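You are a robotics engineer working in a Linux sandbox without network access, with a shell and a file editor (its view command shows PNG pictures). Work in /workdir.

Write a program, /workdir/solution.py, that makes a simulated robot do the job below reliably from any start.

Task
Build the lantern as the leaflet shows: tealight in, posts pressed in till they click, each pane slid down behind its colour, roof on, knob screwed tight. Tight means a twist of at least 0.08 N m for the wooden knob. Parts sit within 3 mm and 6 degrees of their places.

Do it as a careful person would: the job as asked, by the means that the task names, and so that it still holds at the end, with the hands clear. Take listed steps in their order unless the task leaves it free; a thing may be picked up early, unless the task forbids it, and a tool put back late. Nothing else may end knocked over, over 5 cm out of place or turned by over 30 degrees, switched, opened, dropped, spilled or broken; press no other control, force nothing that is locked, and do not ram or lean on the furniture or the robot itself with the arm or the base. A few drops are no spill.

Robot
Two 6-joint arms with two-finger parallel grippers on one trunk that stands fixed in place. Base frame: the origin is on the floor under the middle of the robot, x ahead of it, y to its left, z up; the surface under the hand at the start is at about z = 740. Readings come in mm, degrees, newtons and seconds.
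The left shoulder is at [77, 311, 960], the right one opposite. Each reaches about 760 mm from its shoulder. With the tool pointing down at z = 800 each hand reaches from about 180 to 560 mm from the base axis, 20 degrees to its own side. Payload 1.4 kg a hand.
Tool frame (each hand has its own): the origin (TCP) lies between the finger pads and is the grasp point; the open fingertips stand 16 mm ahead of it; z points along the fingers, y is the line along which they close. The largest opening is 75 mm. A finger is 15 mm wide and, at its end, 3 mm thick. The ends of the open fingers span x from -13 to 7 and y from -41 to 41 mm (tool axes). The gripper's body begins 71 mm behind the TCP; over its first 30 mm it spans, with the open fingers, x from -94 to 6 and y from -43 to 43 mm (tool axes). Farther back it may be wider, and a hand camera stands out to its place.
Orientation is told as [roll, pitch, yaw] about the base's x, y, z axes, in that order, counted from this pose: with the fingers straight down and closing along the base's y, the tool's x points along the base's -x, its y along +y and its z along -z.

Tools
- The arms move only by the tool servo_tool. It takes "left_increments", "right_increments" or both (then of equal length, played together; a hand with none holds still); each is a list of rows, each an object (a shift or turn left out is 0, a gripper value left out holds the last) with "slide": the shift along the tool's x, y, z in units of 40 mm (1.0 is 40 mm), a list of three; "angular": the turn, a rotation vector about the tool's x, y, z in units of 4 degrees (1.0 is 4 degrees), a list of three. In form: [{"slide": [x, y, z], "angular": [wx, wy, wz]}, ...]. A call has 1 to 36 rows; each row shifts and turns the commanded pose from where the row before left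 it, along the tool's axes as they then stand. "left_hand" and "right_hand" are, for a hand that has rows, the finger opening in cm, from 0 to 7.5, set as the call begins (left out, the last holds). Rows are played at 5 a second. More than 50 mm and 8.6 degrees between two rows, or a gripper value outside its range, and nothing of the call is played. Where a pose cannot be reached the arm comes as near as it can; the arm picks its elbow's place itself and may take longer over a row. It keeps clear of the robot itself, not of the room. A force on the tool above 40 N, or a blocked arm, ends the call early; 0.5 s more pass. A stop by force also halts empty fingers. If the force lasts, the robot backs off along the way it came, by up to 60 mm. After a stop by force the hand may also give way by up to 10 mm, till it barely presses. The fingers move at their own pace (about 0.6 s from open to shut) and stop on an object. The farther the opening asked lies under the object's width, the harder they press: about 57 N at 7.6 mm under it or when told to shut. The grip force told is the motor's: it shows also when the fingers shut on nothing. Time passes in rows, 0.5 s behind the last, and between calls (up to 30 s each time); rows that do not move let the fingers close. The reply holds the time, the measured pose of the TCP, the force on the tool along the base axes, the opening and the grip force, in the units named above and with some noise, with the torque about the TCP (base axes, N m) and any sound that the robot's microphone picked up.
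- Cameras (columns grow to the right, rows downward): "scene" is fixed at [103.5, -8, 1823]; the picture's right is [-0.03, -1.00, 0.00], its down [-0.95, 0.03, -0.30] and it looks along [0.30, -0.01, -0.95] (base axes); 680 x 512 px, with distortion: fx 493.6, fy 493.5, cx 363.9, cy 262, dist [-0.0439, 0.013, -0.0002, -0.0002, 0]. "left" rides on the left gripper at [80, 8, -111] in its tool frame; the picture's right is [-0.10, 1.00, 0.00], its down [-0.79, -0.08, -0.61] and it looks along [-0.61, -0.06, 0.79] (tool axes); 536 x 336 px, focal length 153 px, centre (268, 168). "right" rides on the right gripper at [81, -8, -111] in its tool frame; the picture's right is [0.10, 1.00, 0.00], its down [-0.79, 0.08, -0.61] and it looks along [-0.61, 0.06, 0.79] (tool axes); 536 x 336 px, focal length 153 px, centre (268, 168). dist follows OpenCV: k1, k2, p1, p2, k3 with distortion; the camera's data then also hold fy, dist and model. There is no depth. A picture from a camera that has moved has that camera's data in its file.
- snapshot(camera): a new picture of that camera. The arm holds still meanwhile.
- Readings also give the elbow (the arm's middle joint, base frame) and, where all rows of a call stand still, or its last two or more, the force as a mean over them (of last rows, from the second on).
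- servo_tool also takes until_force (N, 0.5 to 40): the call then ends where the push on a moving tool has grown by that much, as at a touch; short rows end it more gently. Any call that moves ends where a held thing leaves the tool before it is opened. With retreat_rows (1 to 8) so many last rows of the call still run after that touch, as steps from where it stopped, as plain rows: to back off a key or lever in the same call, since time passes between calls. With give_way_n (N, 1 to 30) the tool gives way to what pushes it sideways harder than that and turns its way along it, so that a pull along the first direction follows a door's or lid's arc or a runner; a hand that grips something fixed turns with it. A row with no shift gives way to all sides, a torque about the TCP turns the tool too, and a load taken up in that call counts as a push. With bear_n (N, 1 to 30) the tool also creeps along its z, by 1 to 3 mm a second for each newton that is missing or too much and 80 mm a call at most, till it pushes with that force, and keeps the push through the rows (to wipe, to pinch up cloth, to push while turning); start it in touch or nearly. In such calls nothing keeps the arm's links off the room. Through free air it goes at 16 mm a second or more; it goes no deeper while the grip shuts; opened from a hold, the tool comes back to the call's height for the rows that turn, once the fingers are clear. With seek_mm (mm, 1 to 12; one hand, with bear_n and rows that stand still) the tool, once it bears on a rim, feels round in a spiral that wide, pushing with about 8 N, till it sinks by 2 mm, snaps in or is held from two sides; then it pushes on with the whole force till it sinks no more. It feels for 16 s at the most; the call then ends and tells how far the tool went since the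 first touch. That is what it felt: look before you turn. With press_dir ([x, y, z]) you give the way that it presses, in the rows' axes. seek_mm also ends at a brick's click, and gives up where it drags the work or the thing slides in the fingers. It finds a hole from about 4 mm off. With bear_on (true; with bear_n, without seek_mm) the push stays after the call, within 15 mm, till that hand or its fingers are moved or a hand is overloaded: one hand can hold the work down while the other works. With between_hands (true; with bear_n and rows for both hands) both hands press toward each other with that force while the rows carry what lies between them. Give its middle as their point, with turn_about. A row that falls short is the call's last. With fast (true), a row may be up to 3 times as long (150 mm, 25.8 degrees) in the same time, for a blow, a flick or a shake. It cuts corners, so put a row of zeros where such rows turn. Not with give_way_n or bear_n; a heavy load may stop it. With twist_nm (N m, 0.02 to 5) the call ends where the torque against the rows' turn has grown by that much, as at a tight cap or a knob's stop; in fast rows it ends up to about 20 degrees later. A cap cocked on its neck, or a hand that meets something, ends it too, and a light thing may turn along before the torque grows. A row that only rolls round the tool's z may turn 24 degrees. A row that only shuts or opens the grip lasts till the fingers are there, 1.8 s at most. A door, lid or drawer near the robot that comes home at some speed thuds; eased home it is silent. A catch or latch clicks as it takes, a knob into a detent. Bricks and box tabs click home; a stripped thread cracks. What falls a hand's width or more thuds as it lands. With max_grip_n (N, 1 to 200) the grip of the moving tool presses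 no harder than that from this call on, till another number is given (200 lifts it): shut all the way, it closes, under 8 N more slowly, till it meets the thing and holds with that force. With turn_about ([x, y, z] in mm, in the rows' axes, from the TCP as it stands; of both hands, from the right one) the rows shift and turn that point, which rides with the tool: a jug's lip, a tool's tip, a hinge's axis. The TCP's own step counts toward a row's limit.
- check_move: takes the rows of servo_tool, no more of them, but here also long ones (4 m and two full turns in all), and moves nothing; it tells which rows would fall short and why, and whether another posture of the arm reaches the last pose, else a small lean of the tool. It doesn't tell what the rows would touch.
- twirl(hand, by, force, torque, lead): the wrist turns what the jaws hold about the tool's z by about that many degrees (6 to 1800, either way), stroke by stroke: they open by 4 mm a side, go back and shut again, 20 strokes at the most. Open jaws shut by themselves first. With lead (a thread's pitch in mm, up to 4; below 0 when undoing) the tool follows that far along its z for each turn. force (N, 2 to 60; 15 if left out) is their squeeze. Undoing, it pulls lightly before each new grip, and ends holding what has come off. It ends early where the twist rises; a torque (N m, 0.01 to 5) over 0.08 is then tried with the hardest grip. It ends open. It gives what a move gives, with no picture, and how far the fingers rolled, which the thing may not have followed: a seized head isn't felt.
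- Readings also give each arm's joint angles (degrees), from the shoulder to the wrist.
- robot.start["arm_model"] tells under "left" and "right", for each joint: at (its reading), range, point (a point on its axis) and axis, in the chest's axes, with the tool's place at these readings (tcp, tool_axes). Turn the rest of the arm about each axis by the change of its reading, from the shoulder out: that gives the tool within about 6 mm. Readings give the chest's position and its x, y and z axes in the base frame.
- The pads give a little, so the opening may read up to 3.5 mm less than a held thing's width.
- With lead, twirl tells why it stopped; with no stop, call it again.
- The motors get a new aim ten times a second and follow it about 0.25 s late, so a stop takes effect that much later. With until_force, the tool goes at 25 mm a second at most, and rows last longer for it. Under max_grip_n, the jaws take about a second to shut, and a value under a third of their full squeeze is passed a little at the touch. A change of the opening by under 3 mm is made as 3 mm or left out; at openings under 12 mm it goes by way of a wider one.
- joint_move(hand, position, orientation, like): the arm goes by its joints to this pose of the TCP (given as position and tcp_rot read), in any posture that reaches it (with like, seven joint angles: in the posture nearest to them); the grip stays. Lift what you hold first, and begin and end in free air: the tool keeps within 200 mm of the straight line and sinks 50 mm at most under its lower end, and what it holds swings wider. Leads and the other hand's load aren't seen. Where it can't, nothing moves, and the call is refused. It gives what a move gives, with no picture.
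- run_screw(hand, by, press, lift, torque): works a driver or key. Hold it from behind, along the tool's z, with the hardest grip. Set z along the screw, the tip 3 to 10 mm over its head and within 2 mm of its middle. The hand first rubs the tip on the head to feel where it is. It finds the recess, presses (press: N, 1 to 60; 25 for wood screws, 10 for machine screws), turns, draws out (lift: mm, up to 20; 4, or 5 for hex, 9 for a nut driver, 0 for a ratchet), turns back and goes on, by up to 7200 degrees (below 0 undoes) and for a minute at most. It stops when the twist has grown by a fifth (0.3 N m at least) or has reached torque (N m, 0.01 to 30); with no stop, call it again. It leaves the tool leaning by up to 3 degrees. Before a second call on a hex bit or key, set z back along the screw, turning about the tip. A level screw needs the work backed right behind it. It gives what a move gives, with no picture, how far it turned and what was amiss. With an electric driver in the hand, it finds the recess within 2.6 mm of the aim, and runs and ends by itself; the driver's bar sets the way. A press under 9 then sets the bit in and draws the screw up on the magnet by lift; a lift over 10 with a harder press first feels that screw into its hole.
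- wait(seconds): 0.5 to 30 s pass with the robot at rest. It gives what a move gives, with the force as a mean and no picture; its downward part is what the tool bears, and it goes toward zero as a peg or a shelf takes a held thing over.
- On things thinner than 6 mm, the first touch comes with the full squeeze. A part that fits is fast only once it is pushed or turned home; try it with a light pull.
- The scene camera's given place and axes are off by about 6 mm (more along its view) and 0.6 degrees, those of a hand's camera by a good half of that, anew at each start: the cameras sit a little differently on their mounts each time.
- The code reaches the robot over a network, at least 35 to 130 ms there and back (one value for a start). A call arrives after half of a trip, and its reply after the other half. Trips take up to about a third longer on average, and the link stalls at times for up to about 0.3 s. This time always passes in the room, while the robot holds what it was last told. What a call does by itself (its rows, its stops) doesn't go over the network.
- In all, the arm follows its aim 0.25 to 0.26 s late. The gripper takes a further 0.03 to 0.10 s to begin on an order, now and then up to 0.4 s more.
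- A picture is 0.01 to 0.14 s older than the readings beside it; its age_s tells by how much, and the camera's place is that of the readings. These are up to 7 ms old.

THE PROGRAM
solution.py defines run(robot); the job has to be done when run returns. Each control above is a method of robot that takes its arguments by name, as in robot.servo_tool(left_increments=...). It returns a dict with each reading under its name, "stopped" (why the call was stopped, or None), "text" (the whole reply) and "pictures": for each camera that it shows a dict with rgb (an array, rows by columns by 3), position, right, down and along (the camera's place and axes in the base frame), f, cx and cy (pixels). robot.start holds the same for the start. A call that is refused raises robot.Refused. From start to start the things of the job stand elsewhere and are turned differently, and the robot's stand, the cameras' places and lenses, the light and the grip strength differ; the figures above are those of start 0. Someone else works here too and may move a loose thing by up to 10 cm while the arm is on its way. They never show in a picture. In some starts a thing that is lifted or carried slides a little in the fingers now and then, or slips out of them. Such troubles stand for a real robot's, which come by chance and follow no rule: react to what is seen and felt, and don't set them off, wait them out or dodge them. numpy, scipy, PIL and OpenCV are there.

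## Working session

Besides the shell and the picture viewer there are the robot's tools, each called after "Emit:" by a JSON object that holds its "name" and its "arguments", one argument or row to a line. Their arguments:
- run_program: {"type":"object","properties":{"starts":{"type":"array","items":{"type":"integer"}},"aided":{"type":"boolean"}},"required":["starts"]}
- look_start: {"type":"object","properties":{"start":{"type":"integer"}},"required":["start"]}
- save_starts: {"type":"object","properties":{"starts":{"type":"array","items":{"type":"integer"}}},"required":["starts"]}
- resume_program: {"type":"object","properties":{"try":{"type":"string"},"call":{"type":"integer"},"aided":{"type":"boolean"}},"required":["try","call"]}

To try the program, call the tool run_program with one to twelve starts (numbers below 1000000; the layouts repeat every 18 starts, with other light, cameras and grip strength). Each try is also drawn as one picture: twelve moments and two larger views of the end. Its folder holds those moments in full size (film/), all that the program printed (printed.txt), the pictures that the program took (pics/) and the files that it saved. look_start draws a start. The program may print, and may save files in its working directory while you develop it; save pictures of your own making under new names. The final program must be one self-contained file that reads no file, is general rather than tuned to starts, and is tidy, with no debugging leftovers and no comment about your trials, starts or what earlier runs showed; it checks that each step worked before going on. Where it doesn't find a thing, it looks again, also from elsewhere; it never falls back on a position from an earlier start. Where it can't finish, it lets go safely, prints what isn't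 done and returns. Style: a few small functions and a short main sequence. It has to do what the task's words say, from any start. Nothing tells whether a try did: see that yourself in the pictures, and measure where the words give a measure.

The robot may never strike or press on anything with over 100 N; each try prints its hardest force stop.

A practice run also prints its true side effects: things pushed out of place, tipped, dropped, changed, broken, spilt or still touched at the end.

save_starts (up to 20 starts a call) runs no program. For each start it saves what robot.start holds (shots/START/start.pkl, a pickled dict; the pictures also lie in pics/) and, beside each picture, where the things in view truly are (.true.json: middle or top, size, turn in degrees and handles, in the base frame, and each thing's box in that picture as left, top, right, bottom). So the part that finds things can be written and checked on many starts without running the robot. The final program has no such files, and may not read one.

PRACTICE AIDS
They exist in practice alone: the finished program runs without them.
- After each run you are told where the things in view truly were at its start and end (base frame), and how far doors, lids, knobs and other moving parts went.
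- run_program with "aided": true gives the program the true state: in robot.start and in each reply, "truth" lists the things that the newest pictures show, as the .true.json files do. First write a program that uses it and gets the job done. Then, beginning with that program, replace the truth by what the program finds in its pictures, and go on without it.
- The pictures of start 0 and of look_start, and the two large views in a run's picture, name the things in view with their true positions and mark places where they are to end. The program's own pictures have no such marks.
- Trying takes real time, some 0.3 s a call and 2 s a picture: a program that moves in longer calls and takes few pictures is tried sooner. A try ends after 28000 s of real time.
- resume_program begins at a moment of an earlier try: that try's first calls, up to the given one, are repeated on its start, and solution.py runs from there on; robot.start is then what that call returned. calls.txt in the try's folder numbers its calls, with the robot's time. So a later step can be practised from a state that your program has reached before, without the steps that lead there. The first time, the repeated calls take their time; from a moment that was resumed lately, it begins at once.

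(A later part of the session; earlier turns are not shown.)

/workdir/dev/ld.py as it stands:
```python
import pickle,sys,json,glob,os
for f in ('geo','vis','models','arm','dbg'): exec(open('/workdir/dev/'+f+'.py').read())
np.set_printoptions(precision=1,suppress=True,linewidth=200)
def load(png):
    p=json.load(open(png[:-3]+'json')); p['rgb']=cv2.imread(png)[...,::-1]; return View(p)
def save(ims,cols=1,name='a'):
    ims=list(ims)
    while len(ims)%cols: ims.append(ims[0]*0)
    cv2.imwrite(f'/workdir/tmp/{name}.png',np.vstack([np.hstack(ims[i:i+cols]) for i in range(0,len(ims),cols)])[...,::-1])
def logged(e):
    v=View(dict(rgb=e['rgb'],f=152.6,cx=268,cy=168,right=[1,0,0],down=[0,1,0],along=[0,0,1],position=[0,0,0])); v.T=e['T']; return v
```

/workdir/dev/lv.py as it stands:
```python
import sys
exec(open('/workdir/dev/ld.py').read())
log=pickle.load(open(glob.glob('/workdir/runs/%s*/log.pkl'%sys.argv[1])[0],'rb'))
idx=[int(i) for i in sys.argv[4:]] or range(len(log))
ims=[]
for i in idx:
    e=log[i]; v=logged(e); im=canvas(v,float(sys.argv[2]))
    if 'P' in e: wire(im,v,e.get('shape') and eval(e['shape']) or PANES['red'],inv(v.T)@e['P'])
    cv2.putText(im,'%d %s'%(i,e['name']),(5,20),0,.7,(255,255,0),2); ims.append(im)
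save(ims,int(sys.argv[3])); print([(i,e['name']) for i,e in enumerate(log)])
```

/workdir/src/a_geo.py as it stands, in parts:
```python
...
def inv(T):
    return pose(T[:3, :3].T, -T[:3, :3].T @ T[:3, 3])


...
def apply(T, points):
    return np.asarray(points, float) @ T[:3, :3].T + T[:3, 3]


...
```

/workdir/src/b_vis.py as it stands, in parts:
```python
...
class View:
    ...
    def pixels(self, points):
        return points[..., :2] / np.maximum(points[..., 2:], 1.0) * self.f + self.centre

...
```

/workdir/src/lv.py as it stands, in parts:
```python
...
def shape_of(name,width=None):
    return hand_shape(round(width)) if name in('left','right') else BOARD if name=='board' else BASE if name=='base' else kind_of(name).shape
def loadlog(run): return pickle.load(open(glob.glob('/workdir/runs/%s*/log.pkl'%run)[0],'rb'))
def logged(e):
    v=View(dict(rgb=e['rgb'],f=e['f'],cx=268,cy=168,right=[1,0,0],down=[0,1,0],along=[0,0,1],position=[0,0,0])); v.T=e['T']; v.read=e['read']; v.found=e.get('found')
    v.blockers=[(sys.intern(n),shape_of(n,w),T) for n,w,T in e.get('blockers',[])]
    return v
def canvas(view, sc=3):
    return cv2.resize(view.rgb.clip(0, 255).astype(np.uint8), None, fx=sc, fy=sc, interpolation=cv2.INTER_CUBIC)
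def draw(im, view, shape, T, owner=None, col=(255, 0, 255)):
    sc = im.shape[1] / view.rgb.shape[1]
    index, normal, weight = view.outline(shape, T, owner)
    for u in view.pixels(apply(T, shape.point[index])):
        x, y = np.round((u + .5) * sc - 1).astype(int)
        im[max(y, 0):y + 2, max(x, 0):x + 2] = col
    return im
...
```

```bash
cd /workdir; cat src/lv.py; grep -l seek_mm runs/*/solution.py dev/* 2>/dev/null; grep -E "look |watch|confirm|swing" runs/020_start2/printed.txt | cut -c1-200 | awk '/^\[20[0-9] /{f=1} f' | head -40
```

```text
"""lv.py RUN scale cols idx...  : logged pictures with the fitted outlines"""
import sys, pickle, glob
exec(''.join(open(f).read() for f in sorted(glob.glob('/workdir/src/[a-g]_*.py'))))
np.set_printoptions(precision=1,suppress=True,linewidth=200)
def kind_of(name):
    return PANES[name.split()[0]] if 'pane' in name else dict(tealight=TEALIGHT,post=POST,roof=ROOF,knob=KNOB)[name]
SIDES=['yellow','green','red','blue']; BASE=base_shape(SIDES)
def shape_of(name,width=None):
    return hand_shape(round(width)) if name in('left','right') else BOARD if name=='board' else BASE if name=='base' else kind_of(name).shape
def loadlog(run): return pickle.load(open(glob.glob('/workdir/runs/%s*/log.pkl'%run)[0],'rb'))
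def logged(e):
    v=View(dict(rgb=e['rgb'],f=e['f'],cx=268,cy=168,right=[1,0,0],down=[0,1,0],along=[0,0,1],position=[0,0,0])); v.T=e['T']; v.read=e['read']; v.found=e.get('found')
    v.blockers=[(sys.intern(n),shape_of(n,w),T) for n,w,T in e.get('blockers',[])]
    return v
def canvas(view, sc=3):
    return cv2.resize(view.rgb.clip(0, 255).astype(np.uint8), None, fx=sc, fy=sc, interpolation=cv2.INTER_CUBIC)
def draw(im, view, shape, T, owner=None, col=(255, 0, 255)):
    sc = im.shape[1] / view.rgb.shape[1]
    index, normal, weight = view.outline(shape, T, owner)
    for u in view.pixels(apply(T, shape.point[index])):
        x, y = np.round((u + .5) * sc - 1).astype(int)
        im[max(y, 0):y + 2, max(x, 0):x + 2] = col
    return im
def save(ims,cols=1,name='a'):
    ims=list(ims)
    while len(ims)%cols: ims.append(ims[0]*0)
    cv2.imwrite(f'/workdir/tmp/{name}.png',np.vstack([np.hstack(ims[i:i+cols]) for i in range(0,len(ims),cols)])[...,::-1])
def render(e,i,sc,crop=None,marks=True):
    v=logged(e); im=canvas(v,sc)
    if marks:
        for n,s,T in v.blockers:
            if n in('board','base'): draw(im,v,s,T,n,(0,255,255))
    txt=''
    if e['marks']:
        m=max(e['marks'],key=lambda m:m['found']); v.blockers=[b for b in v.blockers if b[0]!=m['name'] or b[0]=='post' and norm(b[2][:3,3]-(inv(v.T)@m['T0'])[:3,3])>15]
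        if marks: draw(im,v,shape_of(m['name']),inv(v.T)@m['T'],None)
        txt='%s %.2f'%(m['name'],m['found'])
    if crop:
        c=v.pixels(apply(inv(v.T)@m['T'],shape_of(m['name']).middle)) if e['marks'] else np.array([268,168])
        x,y=(np.clip(c,[crop,crop],[536-crop,336-crop])*sc).astype(int); r=int(crop*sc); im=np.ascontiguousarray(im[y-r:y+r,x-r:x+r])
    cv2.putText(im,'%d %s %s'%(i,e['side'][0],txt),(5,20),0,.6,(255,255,0),2)
    return im
if __name__=='__main__' and sys.argv[0].endswith('lv.py'):
    import os
    log=loadlog(sys.argv[1]); crop=int(os.environ.get('CROP',0))
    save([render(log[int(i)],int(i),float(sys.argv[2]),crop,not os.environ.get('RAW')) for i in sys.argv[4:]],int(sys.argv[3]))
[200 210s]     swing l [-138.7  298.9  188.7] yaw 10 lean 25 lag [ 1.3 -1.2 -1.3]
[201 215s]     swing r [ -41.2 -275.4  189.4] yaw 90 lean 50 lag [-1.  -0.1  1. ]
[202 216s]     swing r [ -41.5 -274.5  109.6] yaw 90 lean 50 lag [0.4 0.5 4.6]
[203 216s]     look r 47 0.57 jump [ 0.2 -2.  -0.   0.1  0.2 -0.3] base [-0.1 -0.   0.2]
[203 216s]      confirm red pane [47] 0.69 (0.69 0.73) moved [-1.3 -0.1 -0.1  0.2  1.   2.4] | est [ -44.6 -275.1   28.9] true [ -42. -275.   29.] tilt 3
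[205 217s]     look r 48 0.58 jump [-0.  -0.2 -0.1 -0.1  0.  -0.1] base [-0.2  0.1  0.2]
[205 217s]      confirm red pane [48] 0.74 (0.74 0.47) moved [-1.3 -0.1 -0.3  0.2 -0.2  1.7] | est [ -45.9 -275.2   28.6] true [ -42. -275.   29.] tilt 3
[207 218s]     look r 49 0.50 jump [ 0.1 -0.1  0.3  0.   0.   0. ] base [-0.3  0.2  0.1]
[207 218s]      confirm red pane [49] 0.87 (0.87 0.52) moved [-1.2 -0.1 -0.1  0.1 -0.   1.8] | est [ -47.1 -275.3   28.5] true [ -42. -275.   29.] tilt 3
[213 224s]     look r 50 0.53 jump [ 0.3  1.3  0.2 -0.1  0.   0.1] base [-0.2  0.3  0.2]
[213 224s]      watch red pane [50] 0.61 (0.61 0.61) moved [-1.   0.2 -0.2  0.1 -0.5  0.3] | est [ -46.5 -274.4   63.1] true [ -45. -276.   62.] tilt 3
[214 227s]     swing l [-70.2 170.6 200.8] yaw -65 lean 58 lag [-0.2  0.6  0.8]
[215 230s]     swing r [ -71.9 -280.3  216.9] yaw 93 lean 47 lag [-2.9  4.3 -3.6]
[216 232s]     swing r [-115.5   -1.1  226.4] yaw 91 lean 50 lag [-1.4 -1.  -1.2]
[217 234s]     swing r [-45.8   0.2 208.3] yaw 90 lean 50 lag [-1.6  0.4  1. ]
[218 234s]     look r 51 0.70 jump [ 1.   1.3 -0.2 -0.   0.2  0.2] base [ 0.2  0.4 -0.1]
[219 234s]     look l 52 0.70 jump [ 0.3  1.1 -1.6 -0.2  0.2  0.1] base [ 0.1  0.2 -0. ]
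[219 234s]      watch red pane [51, 52] 0.83 (0.61 0.83) moved [-4.6  2.9  1.1 -3.3 -3.5 -2.3] | est [-51.7   5.9 172.9] true [-47.  -1. 170.] tilt 1
[221 235s]     look r 53 0.72 jump [-0.1 -0.3 -0.2  0.2  0.1  0.1] base [0.3 0.1 0.1]
[222 235s]     look l 54 0.70 jump [-0.2 -0.1 -0.2 -0.   0.  -0. ] base [0.2 0.  0. ]
[222 235s]      watch red pane [53, 54] 0.83 (0.83 0.85) moved [-0.1  0.1 -0.6 -0.2  0.2 -0.2] | est [-47.6  -0.6 155.9] true [-43.  -9. 152.] tilt 4
[231 244s]     look r 55 0.73 jump [-0.1 -0.1 -0.   0.  -0.  -0. ] base [ 0.6 -0.1  0.3]
[232 244s]     look l 56 0.70 jump [-0.   0.1  0.   0.   0.  -0. ] base [0.2 0.  0.1]
[232 244s]      watch red pane [55, 56] 0.82 (0.82 0.87) moved [-0.2 -0.1 -1.  -0.2  0.6  0.2] | est [-45.9   0.8 171.1] true [-41.  -6. 167.] tilt 4
[234 245s]     look r 57 0.73 jump [-0.8  0.1 -0.2 -0.  -0.  -0. ] base [ 0.3 -0.2  0.1]
[235 245s]     look l 58 0.70 jump [-0.1 -0.  -0.1  0.   0.  -0. ] base [ 0.2 -0.1  0.1]
[235 245s]      watch red pane [57, 58] 0.85 (0.85 0.82) moved [ 0.5 -0.  -0.3 -0.2  0.5 -0.1] | est [-46.2  -0.4 156.7] true [-42.  -7. 151.] tilt 4
[244 254s]     look r 59 0.73 jump [ 0.5 -0.   0.2 -0.   0.1  0. ] base [0.4 0.  0.1]
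[245 254s]     look l 60 0.70 jump [-0.1  0.   0.   0.   0.  -0. ] base [ 0.2 -0.1  0.1]
[245 254s]      watch red pane [59, 60] 0.81 (0.81 0.81) moved [ 0.1 -0.1  0.4  0.4  0.2 -0. ] | est [-45.7   0.2 167.7] true [-41.  -7. 163.] tilt 3
[247 255s]     look r 61 0.73 jump [-0.3  0.4  0.1 -0.1 -0.  -0. ] base [ 0.4 -0.3  0. ]
[248 255s]     look l 62 0.68 jump [-0.1  0.  -0.   0.   0.  -0. ] base [ 0.3 -0.1  0.1]
[248 255s]      watch red pane [61, 62] 0.82 (0.82 0.78) moved [ 0.   0.  -0.2 -0.1  0.1 -0.1] | est [-44.6   0.4 156.2] true [-41.  -5. 152.] tilt 3
[257 263s]     look r 63 0.74 jump [ 0.1  0.1  0.1 -0.1  0.   0. ] base [ 0.6 -0.4  0.2]
[258 263s]     look l 64 0.69 jump [-0.1  0.  -0.   0.   0.  -0. ] base [ 0.4 -0.3  0.1]
[258 263s]      watch red pane [63, 64] 0.91 (0.91 0.87) moved [-0.1  0.1  0.4 -0.  -0.2 -0. ] | est [-47.    0.6 167.8] true [-43.  -5. 163.] tilt 2
[260 265s]     look r 65 0.72 jump [-0.   0.4  0.2 -0.1  0.   0. ] base [ 0.4 -0.4  0.1]
[261 265s]     look l 66 0.68 jump [-0.1 -0.   0.   0.   0.  -0. ] base [ 0.3 -0.2  0.1]
[261 265s]      watch red pane [65, 66] 0.83 (0.83 0.86) moved [ 0.2 -0.   0.2  0.2  0.3  0. ] | est [-50.   -2.7 153.6] true [-46.  -8. 149.] tilt 3
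[268 271s]     look r 67 0.74 jump [-0.  -0.3 -0.1  0.1 -0.  -0. ] base [ 0.4 -0.   0.2]
```

```bash
cd /workdir; python src/lv.py 020_start2 1.5 2 47 49 51 52 53 54
```

```text
(no output)
```

View /workdir/tmp/a.png

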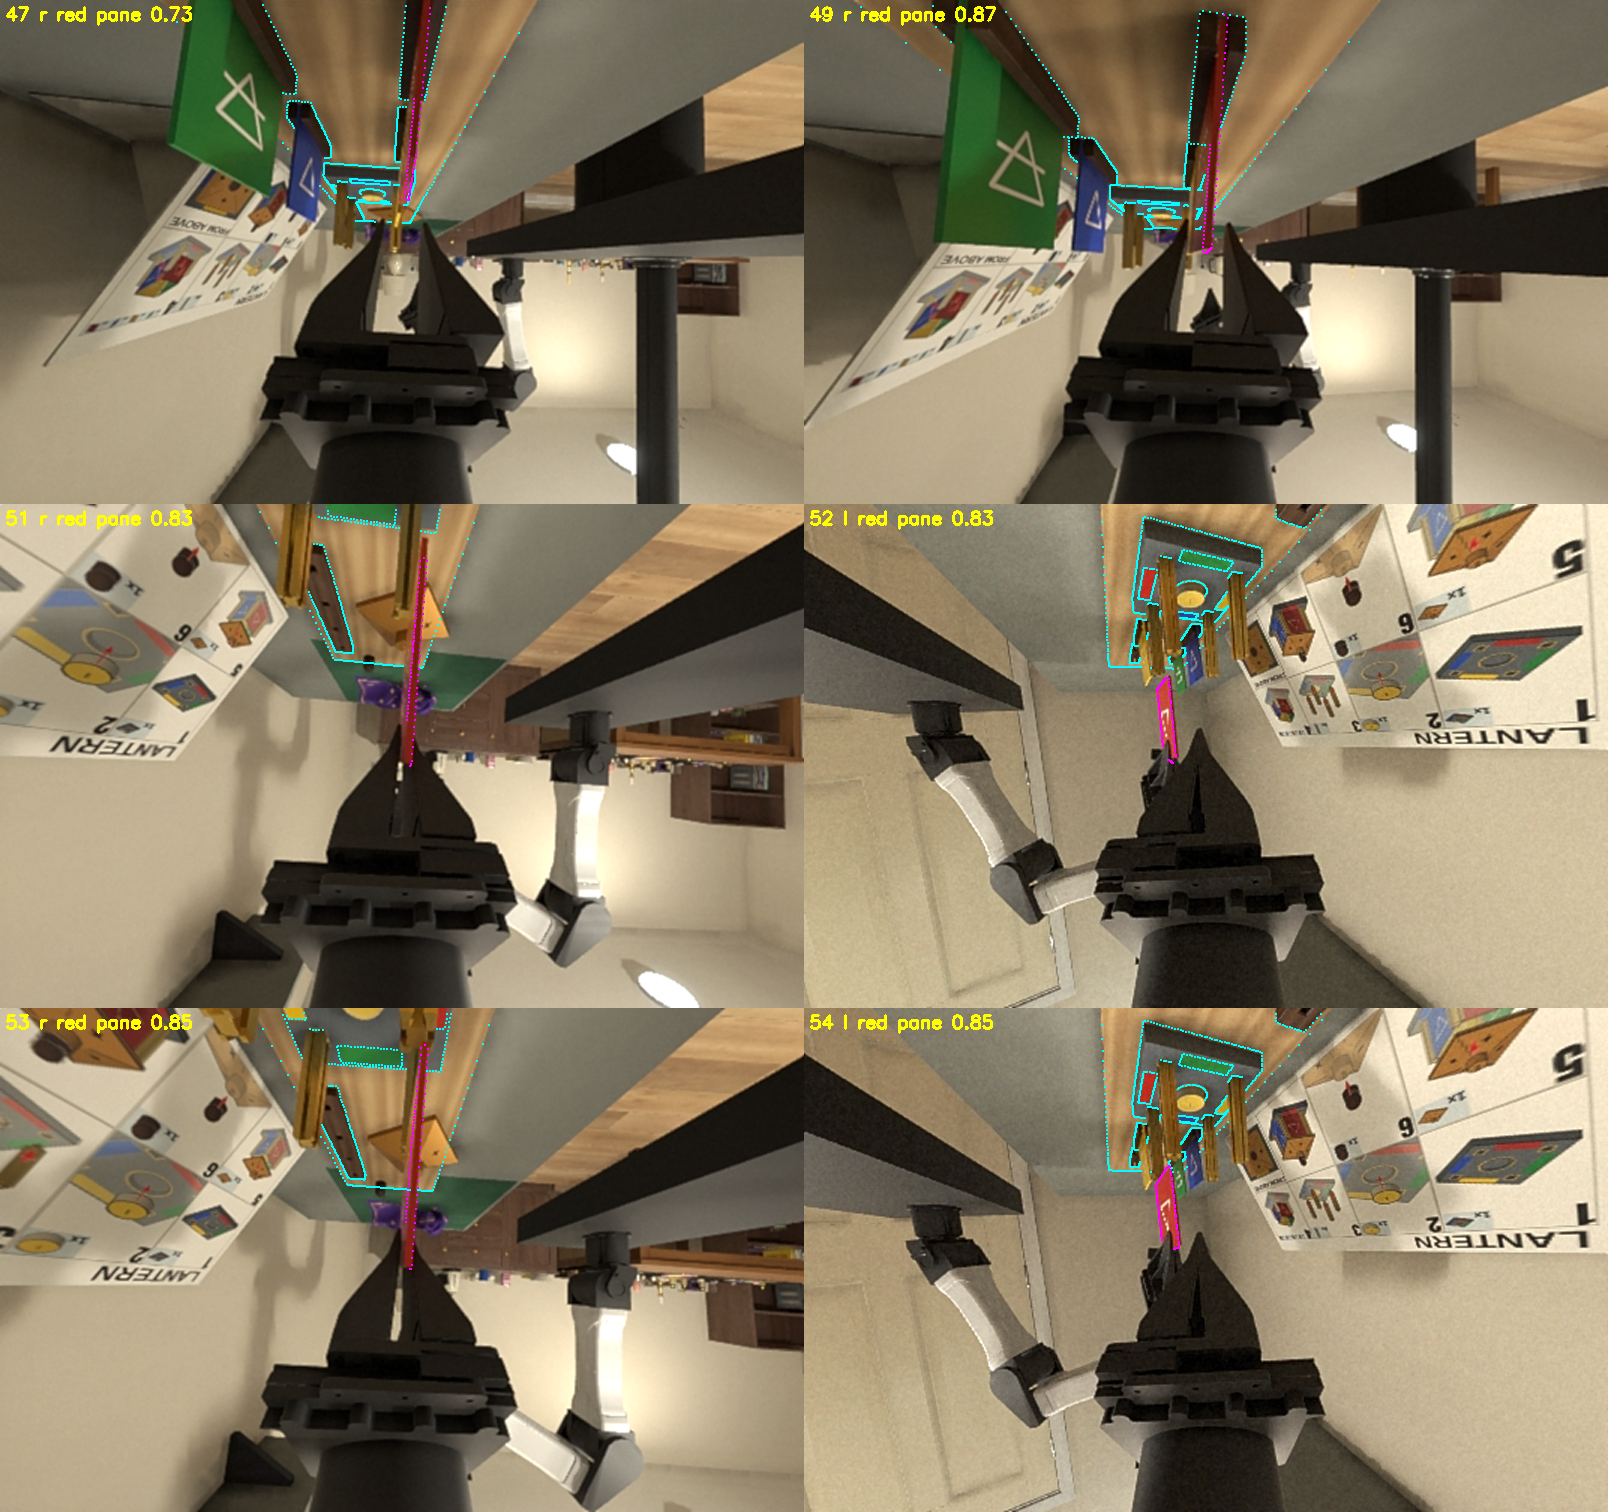

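```bash
cd /workdir; cat > tmp/z.py <<'E'
import sys; sys.argv=['x']
exec(open('/workdir/src/lv.py').read())
log=loadlog('020_start2'); ims=[]
for i in (51,52):
    e=log[i]
    for T in (None,e['marks'][0]['T0'],e['marks'][0]['T'],e['marks'][1]['T']):
        v=logged(e); v.blockers=[b for b in v.blockers if b[0]!='red pane']
        im=canvas(v,6)
        if T is not None: draw(im,v,shape_of('red pane'),inv(v.T)@T,None,(0,255,255))
        c=v.pixels(apply(inv(v.T)@e['marks'][0]['T0'],[0,0,49])).astype(int)
        h=85 if i==51 else 50
        y0=max(c[1]-h,0)
        im=im[y0*6:(y0+2*h)*6,(c[0]-32)*6:(c[0]+32)*6]
        ims.append(im)
cv2.imwrite('/workdir/tmp/a.png',np.vstack([np.hstack(ims[:4]),np.hstack(ims[4:])])[...,::-1])
E
python tmp/z.py; grep fingers runs/020_start*/printed.txt | grep True
```

```text
runs/020_start2/printed.txt:[8 8s] fingers right True [-0.4  3.1  3.6]
runs/020_start2/printed.txt:[8 8s] fingers left True [ 3.6  1.1 -5.2]
runs/020_start7/printed.txt:[8 9s] fingers right True [-0.9 -1.4 -7.3]
runs/020_start7/printed.txt:[8 9s] fingers left True [ 4.5  0.6 13.6]
runs/020_start9/printed.txt:[8 9s] fingers right True [ 1.9 -1.7  8.4]
runs/020_start9/printed.txt:[8 9s] fingers left True [-0.2 -1.6  1.7]
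```

View /workdir/tmp/a.png

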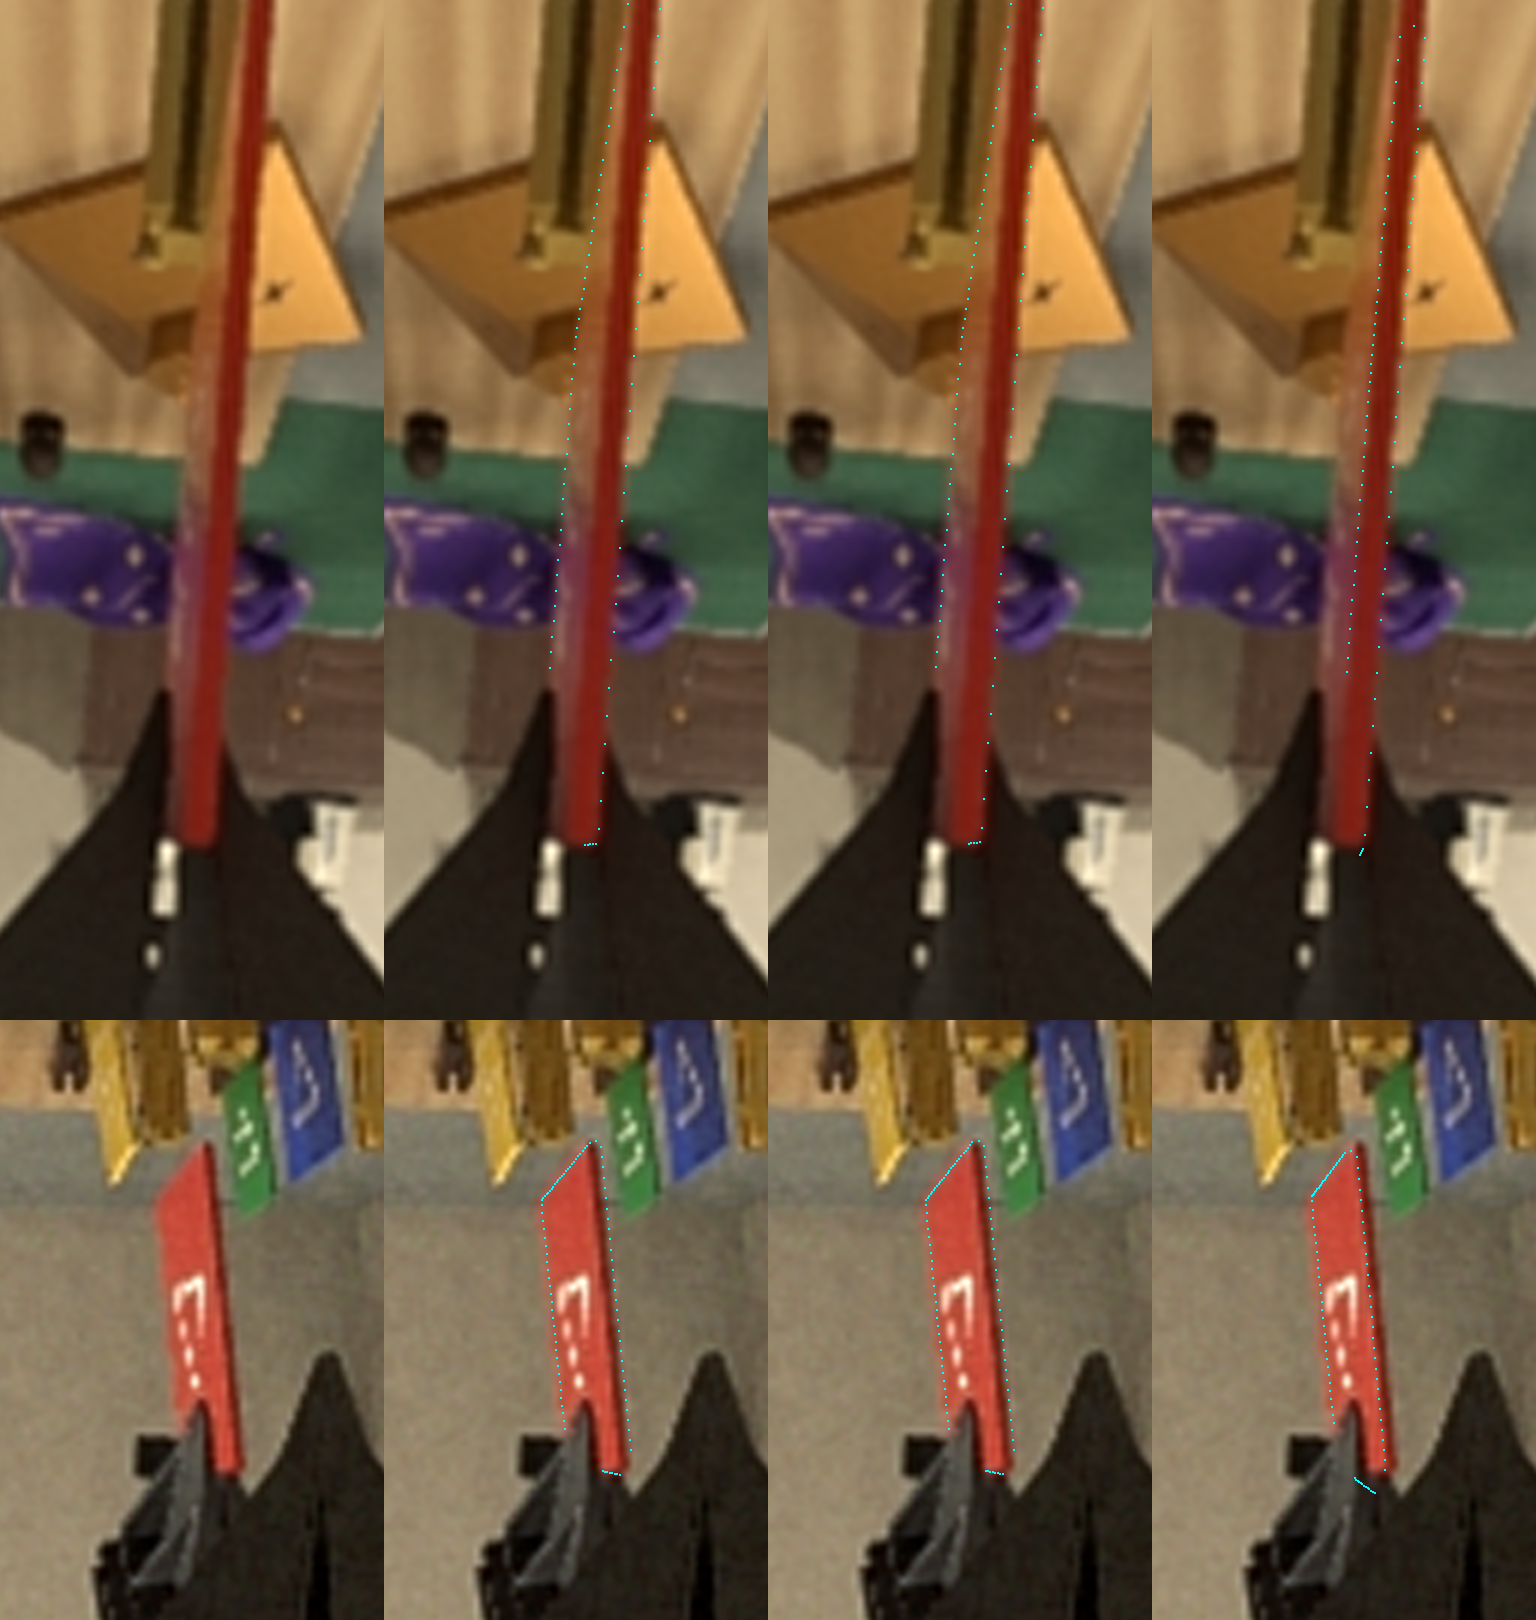

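```bash
cd /workdir/runs; for s in 2 7 9; do echo "#### $s"; grep -E "=====|sink|settled|snap|watch post|look l|at_home" 020_start$s/printed.txt | cut -c1-175 | awk '/===== post/{f=1;c=0} /===== (red|green|blue|yellow)/{f=0} f&&/watch post/{w++} f{a[++n]=$0} END{for(i=1;i<=n;i++){ if(a[i]~/=====/){print a[i];k=0;ww=0} if(a[i]~/watch post/){ww++; if(ww==3){print a[i-1];print a[i]}} if(a[i]~/sink/&&ww==3&&k++<7)print a[i]; if(a[i]~/at_home|snap/)print a[i]}}'; done
```

```text
#### 2
[58 67s] ===== post 1
[75 82s]     look l 24 0.73 jump [-0.6  0.4  0.4  0.1  0.1 -0. ] base [-0.2  0.1  0. ]
[75 82s]      watch post [24] 0.77 (0.77 0.75) moved [ 0.2  0.  -0.6 -0.   0.8  0.1] | est [ 39.9 -44.4  61.7] true [ 39. -44.  61.] tilt 1
[79 86s]       sink [-0.6  1.3 12.3] [-0.   0.3  0.1] lag [-2.8  0.2 -1.8] limit 28.3 F [ 2.9 -3.3 -1.1]
[80 87s]       sink [ 0.8  0.2 10.7] [-0.1 -0.2  0.2] lag [-2.4  0.   0.1] limit 28.3 F [-3.3  4.  -0.3]
[81 88s]       sink [0.7 0.2 6.1] [ 0.2 -0.1  0. ] lag [-2.  -0.2 -1. ] limit 28.3 F [-0.8  0.7  1.3]
[82 89s]       sink [ 0.7 -0.4  2.3] [ 0.2 -0.1  0. ] lag [-1.7 -0.8 -1.3] limit 28.3 F [ 0.2 -0.2  2.1]
[83 90s]       sink [1.3 0.4 2. ] [ 0.1 -0.6  0. ] lag [-1.4 -0.4  1.9] limit 28.3 F [ 0.5 -4.4  4.8]
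[84 91s]       sink [1.2 0.5 1. ] [ 0.1 -0.6  0. ] lag [-1.2 -0.1  4.4] limit 28.3 F [-2.9 -0.7  7.2]
[85 92s]       sink [ 2.6 -0.3  0. ] [ 0.1 -0.7  0. ] lag [ 0.3 -0.7  6.9] limit 28.3 F [-9.4  4.9  9.4]
[89 96s]    !!  ['heard: snap']
[93 101s]      at_home post [25] 0.72 (0.72 0.73) moved [ 0.6 -0.2  0.8  0.2 -0.5  0.1] | est [ 44.4 -44.5  45.8] true [ 44. -44.  45.] tilt 0
[93 101s] ===== post 2
[112 118s]     look l 31 0.72 jump [-0.   0.2  0.2  0.1  0.  -0. ] base [-0.4  0.2  0.1]
[112 118s]      watch post [31] 0.76 (0.76 0.76) moved [ 0.2 -0.3 -0.5 -0.1  0.2  0.3] | est [40.1 43.5 60.2] true [40. 43. 59.] tilt 1
[116 122s]       sink [-0.1 -0.6 12.7] [ 0.1 -0.1 -0.2] lag [-1.5 -1.5 -0.6] limit 27.2 F [-0.4  0.   1.5]
[117 122s]       sink [-0.2 -0.9  8.4] [-0.1 -0.1  0.1] lag [-1.8 -2.1 -1.4] limit 27.2 F [-2.5  2.1  1.3]
[118 123s]       sink [0.8 0.9 7.6] [-0.  -0.3  0.2] lag [-1.4 -1.   1.3] limit 27.2 F [-0.5 -0.1  7.1]
[119 124s]       sink [-0.  -0.   2.2] [0.2 0.1 0.4] lag [-1.4 -1.5 -0.6] limit 27.2 F [-1.7  0.6  1. ]
[120 125s]       sink [1.  0.6 1.4] [0.1 0.  0.2] lag [-0.4 -0.9  2.1] limit 27.2 F [-5.1  2.6  5. ]
[121 126s]       sink [2.5 0.6 0.9] [ 0.1 -0.5  0. ] lag [ 1.1 -0.7  5. ] limit 27.2 F [-3.1  0.9 10.5]
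[122 128s]       sink [3.6 0.5 0.6] [ 0.  -0.9  0.1] lag [ 2.8 -0.3  8.2] limit 27.2 F [-1.9 -1.4 10.3]
[125 131s]    !!  ['heard: snap']
[129 136s]      at_home post [32] 0.79 (0.79 0.80) moved [ 0.2 -1.1 -0.3  0.1 -0.7  0.1] | est [44.  43.  44.7] true [44. 44. 45.] tilt 0
[129 136s] ===== post 3
[149 154s]     look l 38 0.69 jump [-0.4  0.1  0.4  0.   0.  -0. ] base [-0.1  0.3  0.2]
[149 154s]      watch post [38] 0.80 (0.80 0.80) moved [-0.   0.  -0.2 -0.   0.1  0. ] | est [-44.3 -42.6  60.8] true [-45. -43.  60.] tilt 1
[151 156s]       sink [-0.4  0.  11.8] [ 0.   0.1 -0.1] lag [-0.8  0.4 -0.3] limit 27.7 F [0.1 0.8 2.1]
[152 157s]       sink [-0.1 -0.1  8.9] [ 0.1  0.1 -0.1] lag [-0.6  0.1  0.3] limit 27.7 F [-1.7  0.3  1.2]
[153 158s]       sink [0.2 0.4 4.6] [0.2 0.  0.1] lag [-0.5  0.2 -0.6] limit 27.7 F [0.5 0.5 1.5]
[154 159s]       sink [-0.4 -0.5  2.5] [ 0.2 -0.1  0. ] lag [-1.1 -0.5  0.8] limit 27.7 F [0.4 0.  1.9]
[155 160s]       sink [2.  1.8 1.3] [ 0.2 -0.5 -0.1] lag [0.3 1.3 3. ] limit 27.7 F [-2.   0.3  8. ]
[156 161s]       sink [1.4 1.2 1. ] [ 0.3 -0.8 -0. ] lag [0.2 1.6 6.2] limit 27.7 F [-2.8  2.2  8.3]
[157 162s]       sink [ 2.8  0.9 -0. ] [ 0.3 -0.9  0.2] lag [1.5 1.7 8.7] limit 27.7 F [-6.7  3.4 12. ]
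[160 166s]    !!  ['heard: snap']
[164 171s]      at_home post [39] 0.77 (0.77 0.80) moved [ 0.6  0.4  1.  -0.  -0.4 -0. ] | est [-43.3 -43.8  46. ] true [-43. -45.  45.] tilt 0
[164 171s] ===== post 4
[183 189s]     look l 45 0.67 jump [ 0.3 -0.3 -0.2  0.   0.  -0. ] base [-0.   0.4  0.1]
[183 189s]      watch post [45] 0.81 (0.81 0.82) moved [-0.1 -0.1 -0.1  0.   0.1  0.1] | est [-46.   43.4  61.6] true [-46.  42.  61.] tilt 0
[186 192s]       sink [ 0.6  0.3 11.3] [ 0.  -0.  -0.1] lag [-1.2 -0.9 -0.1] limit 28.7 F [-1.6  0.3  2. ]
[187 193s]       sink [-0.4 -0.5  8.4] [ 0.2 -0.   0. ] lag [-1.8 -1.8  0.5] limit 28.7 F [-3.   2.4  0.9]
[188 194s]       sink [1.1 0.6 7.6] [ 0.4 -0.2  0. ] lag [-0.9 -1.5  3.2] limit 28.7 F [-5.7  0.2 10.2]
[189 195s]       sink [ 2.1 -0.8  2.5] [-0.4 -0.4  0.2] lag [ 0.3 -1.6  1.5] limit 28.7 F [-2.9  3.5  0.7]
[190 196s]       sink [ 2.5 -1.3  1.4] [-0.4 -0.3  0.2] lag [ 1.8 -2.2  3.9] limit 28.7 F [-3.5  3.   5.2]
[191 197s]       sink [ 2.2 -1.1  0.9] [ 0.  -0.6  0.1] lag [ 2.5 -3.2  6.9] limit 28.7 F [-2.9  0.4  9.8]
[192 198s]       sink [ 3.9 -0.8  0.4] [-0.1 -0.8 -0. ] lag [ 4.8 -3.5  9.9] limit 28.7 F [-5.4 -0.4 10.9]
[195 202s]    !!  ['heard: snap']
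[199 207s]      at_home post [46] 0.82 (0.82 0.86) moved [ 0.4 -0.2  0.4  0.1 -0.3  0. ] | est [-44.   43.7  45.4] true [-43.  43.  45.] tilt 0
#### 7
[55 70s] ===== post 1
[72 86s]     look l 24 0.68 jump [-0.3  0.2  0.2 -0.1  0.  -0.1] base [-0.6 -0.   0.1]
[72 86s]      watch post [24] 0.76 (0.76 0.76) moved [-0.2 -0.1 -0.7 -0.   0.2  0.1] | est [ 40.2 -43.3  61.7] true [ 41. -43.  61.] tilt 1
[76 90s]       sink [-0.3  1.4 12. ] [ 0.2 -0.1  0.3] lag [-1.9  0.7 -1.6] limit 28.5 F [ 1.8 -2.4  0.6]
[77 91s]       sink [0.4 1.9 9.5] [ 0.  -0.1  0.3] lag [-1.4  2.2 -0.6] limit 28.5 F [-4.8  5.4  0.2]
[78 92s]       sink [1.3 0.4 7. ] [ 0.  -0.1  0.3] lag [-0.3  2.   0.4] limit 28.5 F [-4.6  5.8 -0.5]
[79 93s]       sink [1.3 0.3 4.4] [-0.1 -0.2  0.2] lag [0.3 2.3 1.3] limit 28.5 F [ 1.  -1.7  1. ]
[80 94s]       sink [1.6 0.1 2.4] [ 0.1 -0.6 -0.2] lag [0.8 2.1 2.8] limit 28.5 F [ 2.7 -4.7  2.8]
[81 95s]       sink [ 1.2 -0.   1.3] [ 0.4 -0.5 -0.2] lag [1.  1.5 5.2] limit 28.5 F [-6.7  6.8  3.5]
[82 96s]       sink [1.9 0.7 0.4] [ 0.3 -0.5 -0.2] lag [2.  1.9 7.8] limit 28.5 F [-1.9 -1.   9. ]
[87 102s]    !!  ['heard: snap']
[91 108s]      at_home post [25] 0.73 (0.73 0.73) moved [-0.1  0.4 -0.   0.  -0.2  0.1] | est [ 43.6 -43.8  45. ] true [ 44. -44.  45.] tilt 0
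[91 108s] ===== post 2
[110 126s]     look l 31 0.76 jump [-0.2 -0.5  0.   0.   0.2  0. ] base [-0.2 -0.   0.1]
[110 126s]      watch post [31] 0.75 (0.75 0.73) moved [ 0.2 -0.   0.2  0.  -0.2  0. ] | est [41.1 44.8 60.5] true [39. 44. 62.] tilt 2
[114 130s]       sink [ 0.9  0.2 14. ] [ 0.  -0.2  0.1] lag [-0.1 -0.1  1.2] limit 28.0 F [-0.3 -0.9  1.4]
[115 131s]       sink [-0.3  1.7 10.2] [0.3 0.2 0.2] lag [-0.4  1.1  0.8] limit 28.0 F [ 0.5 -0.7  1.1]
[116 132s]       sink [-0.4  1.1  8.2] [0.3 0.2 0.1] lag [-0.5  1.3  2.3] limit 28.0 F [-3.   2.7  3.2]
[117 133s]       sink [ 2.6 -0.9  5.1] [-0.2 -0.5  0.1] lag [1.2 0.6 2.7] limit 28.0 F [ 0.2 -0.9  1.8]
[118 135s]       sink [ 2.2 -1.2  1. ] [-0.4 -0.7  0.1] lag [1.7 0.1 2.1] limit 28.0 F [ 1.8 -2.8  1.1]
[119 136s]       sink [ 2.9 -1.2 -0.3] [-0.2 -0.5  0.1] lag [ 3.5 -0.6  4.3] limit 28.0 F [-4.6  4.   2.7]
[120 137s]       sink [ 3.1 -0.6 -0.9] [-0.1 -0.5  0.1] lag [ 5.2 -0.8  7.3] limit 28.0 F [-3.4  2.4  3.1]
[126 145s]    !!  ['heard: snap']
[130 150s]      at_home post [32] 0.76 (0.76 0.77) moved [-0.4 -0.4 -1.2  0.  -0.  -0.2] | est [43.3 44.1 43.8] true [44. 44. 45.] tilt 0
[130 150s] ===== post 3
[149 169s]     look l 38 0.77 jump [-0.5  0.3  0.6  0.   0.1  0. ] base [0.  0.2 0.1]
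[149 169s]      watch post [38] 0.83 (0.83 0.83) moved [ 0.1  0.   0.2  0.  -0.1 -0.1] | est [-43.2 -41.   59.5] true [-44. -41.  61.] tilt 1
[153 173s]       sink [ 0.5 -0.2 12.9] [-0.   0.1 -0.1] lag [ 1.4  1.7 -0.2] limit 27.4 F [0.6 0.9 0.6]
[154 174s]       sink [-0.7  0.   9.5] [ 0.   0.2 -0.1] lag [ 0.8  1.7 -0.1] limit 27.4 F [ 0.3 -0.2  2. ]
[155 175s]       sink [1.3 1.7 8.4] [ 0.4 -0.7  0.2] lag [0.9 2.7 2.3] limit 27.4 F [-4.9  7.4  3.3]
[156 176s]       sink [1.3 1.8 7.8] [ 0.5 -0.8  0.3] lag [1.  3.4 5.2] limit 27.4 F [-3.6  3.4  7.7]
[157 177s]       sink [3.2 1.8 6.9] [ 0.5 -0.7 -0.1] lag [3.  4.2 7.8] limit 27.4 F [-3.7  0.1 11.1]
[158 179s]       sink [4.8 1.3 6.6] [ 0.5 -1.   0.1] lag [ 5.7  4.4 11. ] limit 27.4 F [-2.6  1.9 10.4]
[159 180s]       sink [9.1 1.1 5.8] [ 0.1 -1.9  0.6] lag [10.7  5.3 13.7] limit 27.4 F [-5.   5.6  9.6]
#### 9
[98 116s] ===== post 1
[115 132s]     look l 35 0.75 jump [-0.5  0.9  1.  -0.1  0.2 -0. ] base [-0.3  0.1  0. ]
[115 132s]      watch post [35] 0.69 (0.69 0.69) moved [ 1.6  0.   1.6  0.  -0.8 -0. ] | est [ 42.3 -41.3  57.5] true [ 41. -41.  59.] tilt 1
[119 136s]       sink [-0.9 -0.5 11.9] [-0.   0.2  0.1] lag [-0.   1.2  0.6] limit 26.8 F [-3.4  5.   0.4]
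[120 137s]       sink [-0.7 -0.1  8. ] [-0.  0. -0.] lag [-0.6  1.2  0.2] limit 26.8 F [ 2.  -4.5  3.1]
[121 138s]       sink [0.2 0.9 7.3] [ 0.2 -0.4  0.1] lag [-0.8  1.8  3. ] limit 26.8 F [-3.5  1.9  4.5]
[122 139s]       sink [2.7 1.1 4.5] [ 0.2 -0.5  0.1] lag [1.1 2.3 3.7] limit 26.8 F [-2.   2.6  2.3]
[123 140s]       sink [ 1.5 -0.9 -0.6] [-0.1 -0.2 -0. ] lag [1.8 1.3 2.1] limit 26.8 F [-4.7  6.   0. ]
[124 141s]       sink [ 2.4 -0.2 -1.4] [-0.  -0.5  0.1] lag [3.  1.3 4.8] limit 26.8 F [ 3.8 -4.9  5.2]
[125 142s]       sink [ 2.9  0.3 -2.3] [ 0.2 -0.7  0.2] lag [4.3 1.3 7.4] limit 26.8 F [-4.9  5.6  5.3]
[130 148s]    !!  ['heard: snap']
[134 154s]      at_home post [36] 0.62 (0.62 0.65) moved [ 0.9  0.3  0.8 -0.2 -0.8 -0.1] | est [ 44.7 -43.7  45.8] true [ 44. -44.  45.] tilt 0
[134 154s] ===== post 2
[152 170s]     look l 42 0.77 jump [-0.1 -0.2  0.2  0.1  0.1 -0. ] base [-0.1  0.1  0.1]
[152 170s]      watch post [42] 0.75 (0.75 0.78) moved [ 1.8 -0.   1.4 -0.  -0.3  0. ] | est [41.7 45.  59.1] true [41. 45. 61.] tilt 1
[156 174s]       sink [ 0.9 -0.3 13.1] [-0.2 -0.3  0.2] lag [-0.4  1.1  0.3] limit 28.5 F [-0.5  1.   1.7]
[157 175s]       sink [-0.1 -0.1  9.7] [-0.1 -0.2  0.1] lag [-1.   1.1  0.4] limit 28.5 F [0.7 0.2 2.3]
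[158 176s]       sink [0.6 0.7 6.4] [0.1 0.1 0.2] lag [-0.1  1.6  0.6] limit 28.5 F [-0.6 -0.7  1.1]
[159 177s]       sink [ 0.6 -0.5  3.1] [0.  0.  0.1] lag [0.2 0.8 0.8] limit 28.5 F [ 1.7 -2.1  0.7]
[160 178s]       sink [ 1.  -0.5 -0.4] [-0.1 -0.2  0.2] lag [0.7 0.6 0.8] limit 28.5 F [ 1.1 -1.   2.1]
[161 179s]       sink [ 2.6  0.  -1.3] [-0.  -0.6 -0.2] lag [2.1 0.8 3.3] limit 28.5 F [ 0.5 -2.4  6.7]
[162 180s]       sink [ 3.5 -0.2 -1.7] [-0.1 -0.9 -0.1] lag [3.7 0.7 6.3] limit 28.5 F [-3.8  3.5  7.1]
[166 185s]    !!  ['heard: snap']
[170 190s]      at_home post [43] 0.65 (0.65 0.73) moved [ 0.8 -0.1  0.9  0.2 -0.9  0. ] | est [44.7 44.3 45.9] true [44. 44. 45.] tilt 0
[170 190s] ===== post 3
[188 209s]     look l 49 0.68 jump [ 0.2 -0.2 -0.1  0.1  0.1  0.1] base [0.  0.4 0.1]
[188 209s]      watch post [49] 0.74 (0.74 0.75) moved [-0.2 -0.   0.3 -0.  -0.5 -0. ] | est [-43.6 -41.9  61.8] true [-45. -42.  63.] tilt 1
[192 213s]       sink [-0.9  0.1 10.6] [-0.1  0.1 -0.2] lag [ 0.1  2.1 -1.2] limit 28.9 F [ 1.1 -4.5 -0.2]
[193 214s]       sink [-0.8  0.7  8.4] [-0.   0.1 -0.1] lag [-0.3  2.8  0.1] limit 28.9 F [-1.3  1.5  1.2]
[194 215s]       sink [ 1.  -0.4  7.9] [ 0.  -0.1 -0.1] lag [0.7 2.  3.1] limit 28.9 F [-5.8  8.   4.5]
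[195 216s]       sink [ 1.3 -0.1  7.4] [ 0.3 -0.4  0.1] lag [1.  1.6 6.2] limit 28.9 F [-3.3  1.1  8.2]
[196 217s]       sink [ 4.7 -0.7  6.8] [-0.1 -1.4  0.5] lag [3.3 1.2 9. ] limit 28.9 F [-1.5 -1.1 10. ]
[197 218s]       sink [ 6.7 -1.2  5.9] [-0.5 -1.6  0.4] lag [ 6.7  0.9 11.5] limit 28.9 F [-0.8 -3.5 10. ]
[198 219s]       sink [ 6.5 -1.5  5.4] [-0.5 -1.4  0.2] lag [ 9.7  0.3 14.5] limit 28.9 F [-0.2 -1.9 13.1]
```

```bash
cd /workdir/runs; sed -n 150,156p 020_start7/calls.txt | cut -c1-400; ls 020_start7 020_start7/pics | head -30; ls ../dev; grep -v -E "swing|look " 020_start9/printed.txt | cut -c1-200 | head -40
```

```text
150 170.4 s servo_tool
151 171.2 s servo_tool
152 172.1 s servo_tool
153 173.1 s servo_tool
154 174.2 s servo_tool
155 175.4 s servo_tool
156 176.4 s servo_tool
020_start7:
calls.txt
cp_130.pkl
cp_21.pkl
cp_55.pkl
cp_91.pkl
film
film.png
log.pkl
pics
printed.txt
solution.py

020_start7/pics:
000_left.json
000_left.png
000_right.json
000_right.png
000_scene.json
000_scene.png
002_right.json
002_right.png
004_left.json
004_left.png
007_right.json
007_right.png
009_left.json
009_left.png
011_left.json
011_left.png
arm.py
dbg.py
dev.py
e1.py
e10.py
e11.py
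e2.py
e3.py
e4.py
e5.py
e6.py
e7.py
e8.py
e9.py
ecom.py
exp_common.py
geo.py
kin.py
ld.py
lv.py
m1.py
m10.py
m11.py
m2.py
m3.py
m4.py
m5.py
m6.py
m7.py
m8.py
m9.py
mk.sh
models.py
reach.py
reach2.py
t1.py
t2.py
tail.py
vis.py
vis0.py
vis1.py
[8 9s] fingers right True [ 1.9 -1.7  8.4]
[8 9s] fingers left True [-0.2 -1.6  1.7]
[21 24s] ===== tealight 0
[23 26s]    spot tealight 10 True [  55.6 -346.1  -19.8   -0.1   -1.     0.1] [86.7 50.1 11.2  2.4  0. ]
[26 30s]    spot tealight 11 True [  55.6 -345.9  -20.6    0.3   -1.    -1. ] [92.9 92.2  0.8  1.9  1.2  0.2]
[26 30s]   plan tealight 4.5 yaw 59 lean 26 -> yaw 0 lean 25 cpu 3
the right arm finds no free way; trying again
[31 38s]    spot tealight 12 True [  54.9 -346.3  -19.8   -1.1    0.2    0.2] [88.5 88.5 88.5 15.5 16.2  5.   2.7]
[34 42s]    spot tealight 13 True [  55.7 -346.   -20.6   -0.1   -0.8    1.1] [92.9 92.6  2.4  1.   1.5  0. ]
[34 42s]   plan tealight 4.5 yaw 61 lean 25 -> yaw 0 lean 25 cpu 6
[37 49s]      confirm tealight [14] 0.85 (0.85 0.81) moved [ 0.7 -1.4 -1.3  0.3  0.5 -0. ] | est [  56.2 -347.5  -14.5] true [  55. -346.  -13.] tilt 0
[39 50s]      confirm tealight [15] 0.72 (0.72 0.77) moved [ 0.6  0.7  0.5 -0.3  0.3 -0.1] | est [  56.8 -346.8  -13.9] true [  55. -346.  -13.] tilt 0
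[41 52s]      confirm tealight [16] 0.69 (0.69 0.76) moved [ 0.3  0.2 -0.   0.  -0.2  0.3] | est [  57.1 -346.6  -14. ] true [  55. -346.  -13.] tilt 0
[44 54s]     settled [-0.3  0.2 -1.1] [-0.2  0.1  0.2] lag [ 0.5  0.4 -1. ]
[45 58s]     fingers r 0 -> 37.8 13.6
[47 59s]      watch tealight [17] 0.89 (0.89 0.90) moved [ 0.1  0.4  0.3 -0.   0.5 -0.1] | est [  56.1 -345.5   19.5] true [  54. -345.   21.] tilt 0
[51 68s]      watch tealight [18] 0.80 (0.80 0.84) moved [-0.3  0.  -0.  -0.1  0.5  0.1] | est [ 2.3 -0.5 30.5] true [-2. -1. 33.] tilt 0
[53 70s]      watch tealight [19] 0.68 (0.68 0.70) moved [ 0.8 -0.1  0.2 -0.1 -1.2  0.1] | est [ 0.6 -1.3 15.1] true [-3. -2. 17.] tilt 0
[56 72s]     settled [0.4 0.9 0.3] [-0.  -0.2 -0. ] lag [1.7 0.2 1.2]
[57 73s]       sink [-0.9 -0.2  8.2] [-0.2  0.   0. ] lag [ 0.6 -0.3  1.6] limit 5.8 F [-0.6  0.4  2.6]
[58 74s]       sink [-0.8 -0.9  3.7] [ 0.   0.2 -0.1] lag [ 0.2 -1.1  0.7] limit 5.8 F [-1.1 -1.6  1.3]
[59 75s]       sink [-0.6 -0.7  1.9] [ 0.   0.2 -0.1] lag [-0.2 -1.5  2.4] limit 5.8 F [-2.4 -3.1  4.2]
[60 76s]       sink [ 1.1 -0.2 -0.2] [ 0.  -0.2 -0.1] lag [ 1.  -1.5  3.7] limit 5.8 F [-4.8 -3.7  7.2]
[61 77s]       sink [ 1.4  0.1 -2.6] [-0.1 -0.3 -0.1] lag [ 1.9 -1.3  4.9] limit 5.8 F [-1.2 -1.5  9.1]
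[62 78s]       sink [ 1.8 -0.1 -3.7] [-0.1 -0.4  0.2] lag [ 3.1 -1.4  7.3] limit 5.8 F [-1.1 -0.8 14.3]
[64 81s]     fingers r 62 -> 61.7 0.0
[66 82s]      at_home tealight [20] 0.90 (0.42 0.90) moved [-1.6  0.2  2.3 -0.7 10.1 -0.1] | est [-1.4  0.5  4.8] true [-3.  0.  6.] tilt 10
the tealight does not sit in its place; trying again
[70 86s]    spot tealight 21 True [-3.9  0.  -2.5 -0.8  9.8  0.1] [85.5  0.5 84.4 15.  32.7 30.9 25.9]
[72 88s]    spot tealight 22 True [-4.  -0.3 -2.4 -0.4  9.8  0.1] [85.5 85.  29.2 40.2 28.  36.9]
[72 88s]   plan tealight 4.9 yaw 0 lean 15 -> yaw 0 lean 25 cpu 12
[74 91s]      confirm tealight [23] 0.89 (0.89 0.91) moved [-0.3  0.5  0.7 -0.3  0.5 -0.4] | est [-3.   0.3  5.7] true [-3.  0.  6.] tilt 10
[76 92s]      confirm tealight [24] 0.86 (0.86 0.87) moved [-0.5  0.   0.3  0.  -0.  -0.3] | est [-3.5  0.3  6. ] true [-3.  0.  6.] tilt 10
[78 93s]      confirm tealight [25] 0.87 (0.87 0.88) moved [-0.2 -0.1  0.4 -0.1  0.2  0.2] | est [-3.7  0.2  6.4] true [-3.  0.  6.] tilt 10
[79 94s]     settled [-0.3 -0.1  0.5] [-0.1 -0.2  0. ] lag [-0.4 -0.4  1.9]
[80 97s]     fingers r 0 -> 37.8 13.6
[82 99s]      watch tealight [26] 0.77 (0.77 0.78) moved [-1.  -0.  -0.3 -0.  -0.1  0. ] | est [-3.5 -1.2 39.3] true [-4. -1. 38.] tilt 11
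[84 101s]      watch tealight [27] 0.83 (0.83 0.74) moved [-0.3  0.   0.2  0.1  0.8 -0. ] | est [-0.8 -1.3 25.1] true [-1. -2. 24.] tilt 1
[86 102s]      watch tealight [28] 0.67 (0.52 0.67) moved [-0.8  1.   3.1  0.3 -2.8 -0.4] | est [ 2.6  1.  13.3] true [ 0.  0. 15.] tilt 1
[88 104s]     settled [ 0.3  0.  -0.2] [ 0.1 -0.5 -0. ] lag [0.9 0.1 0.2]
```

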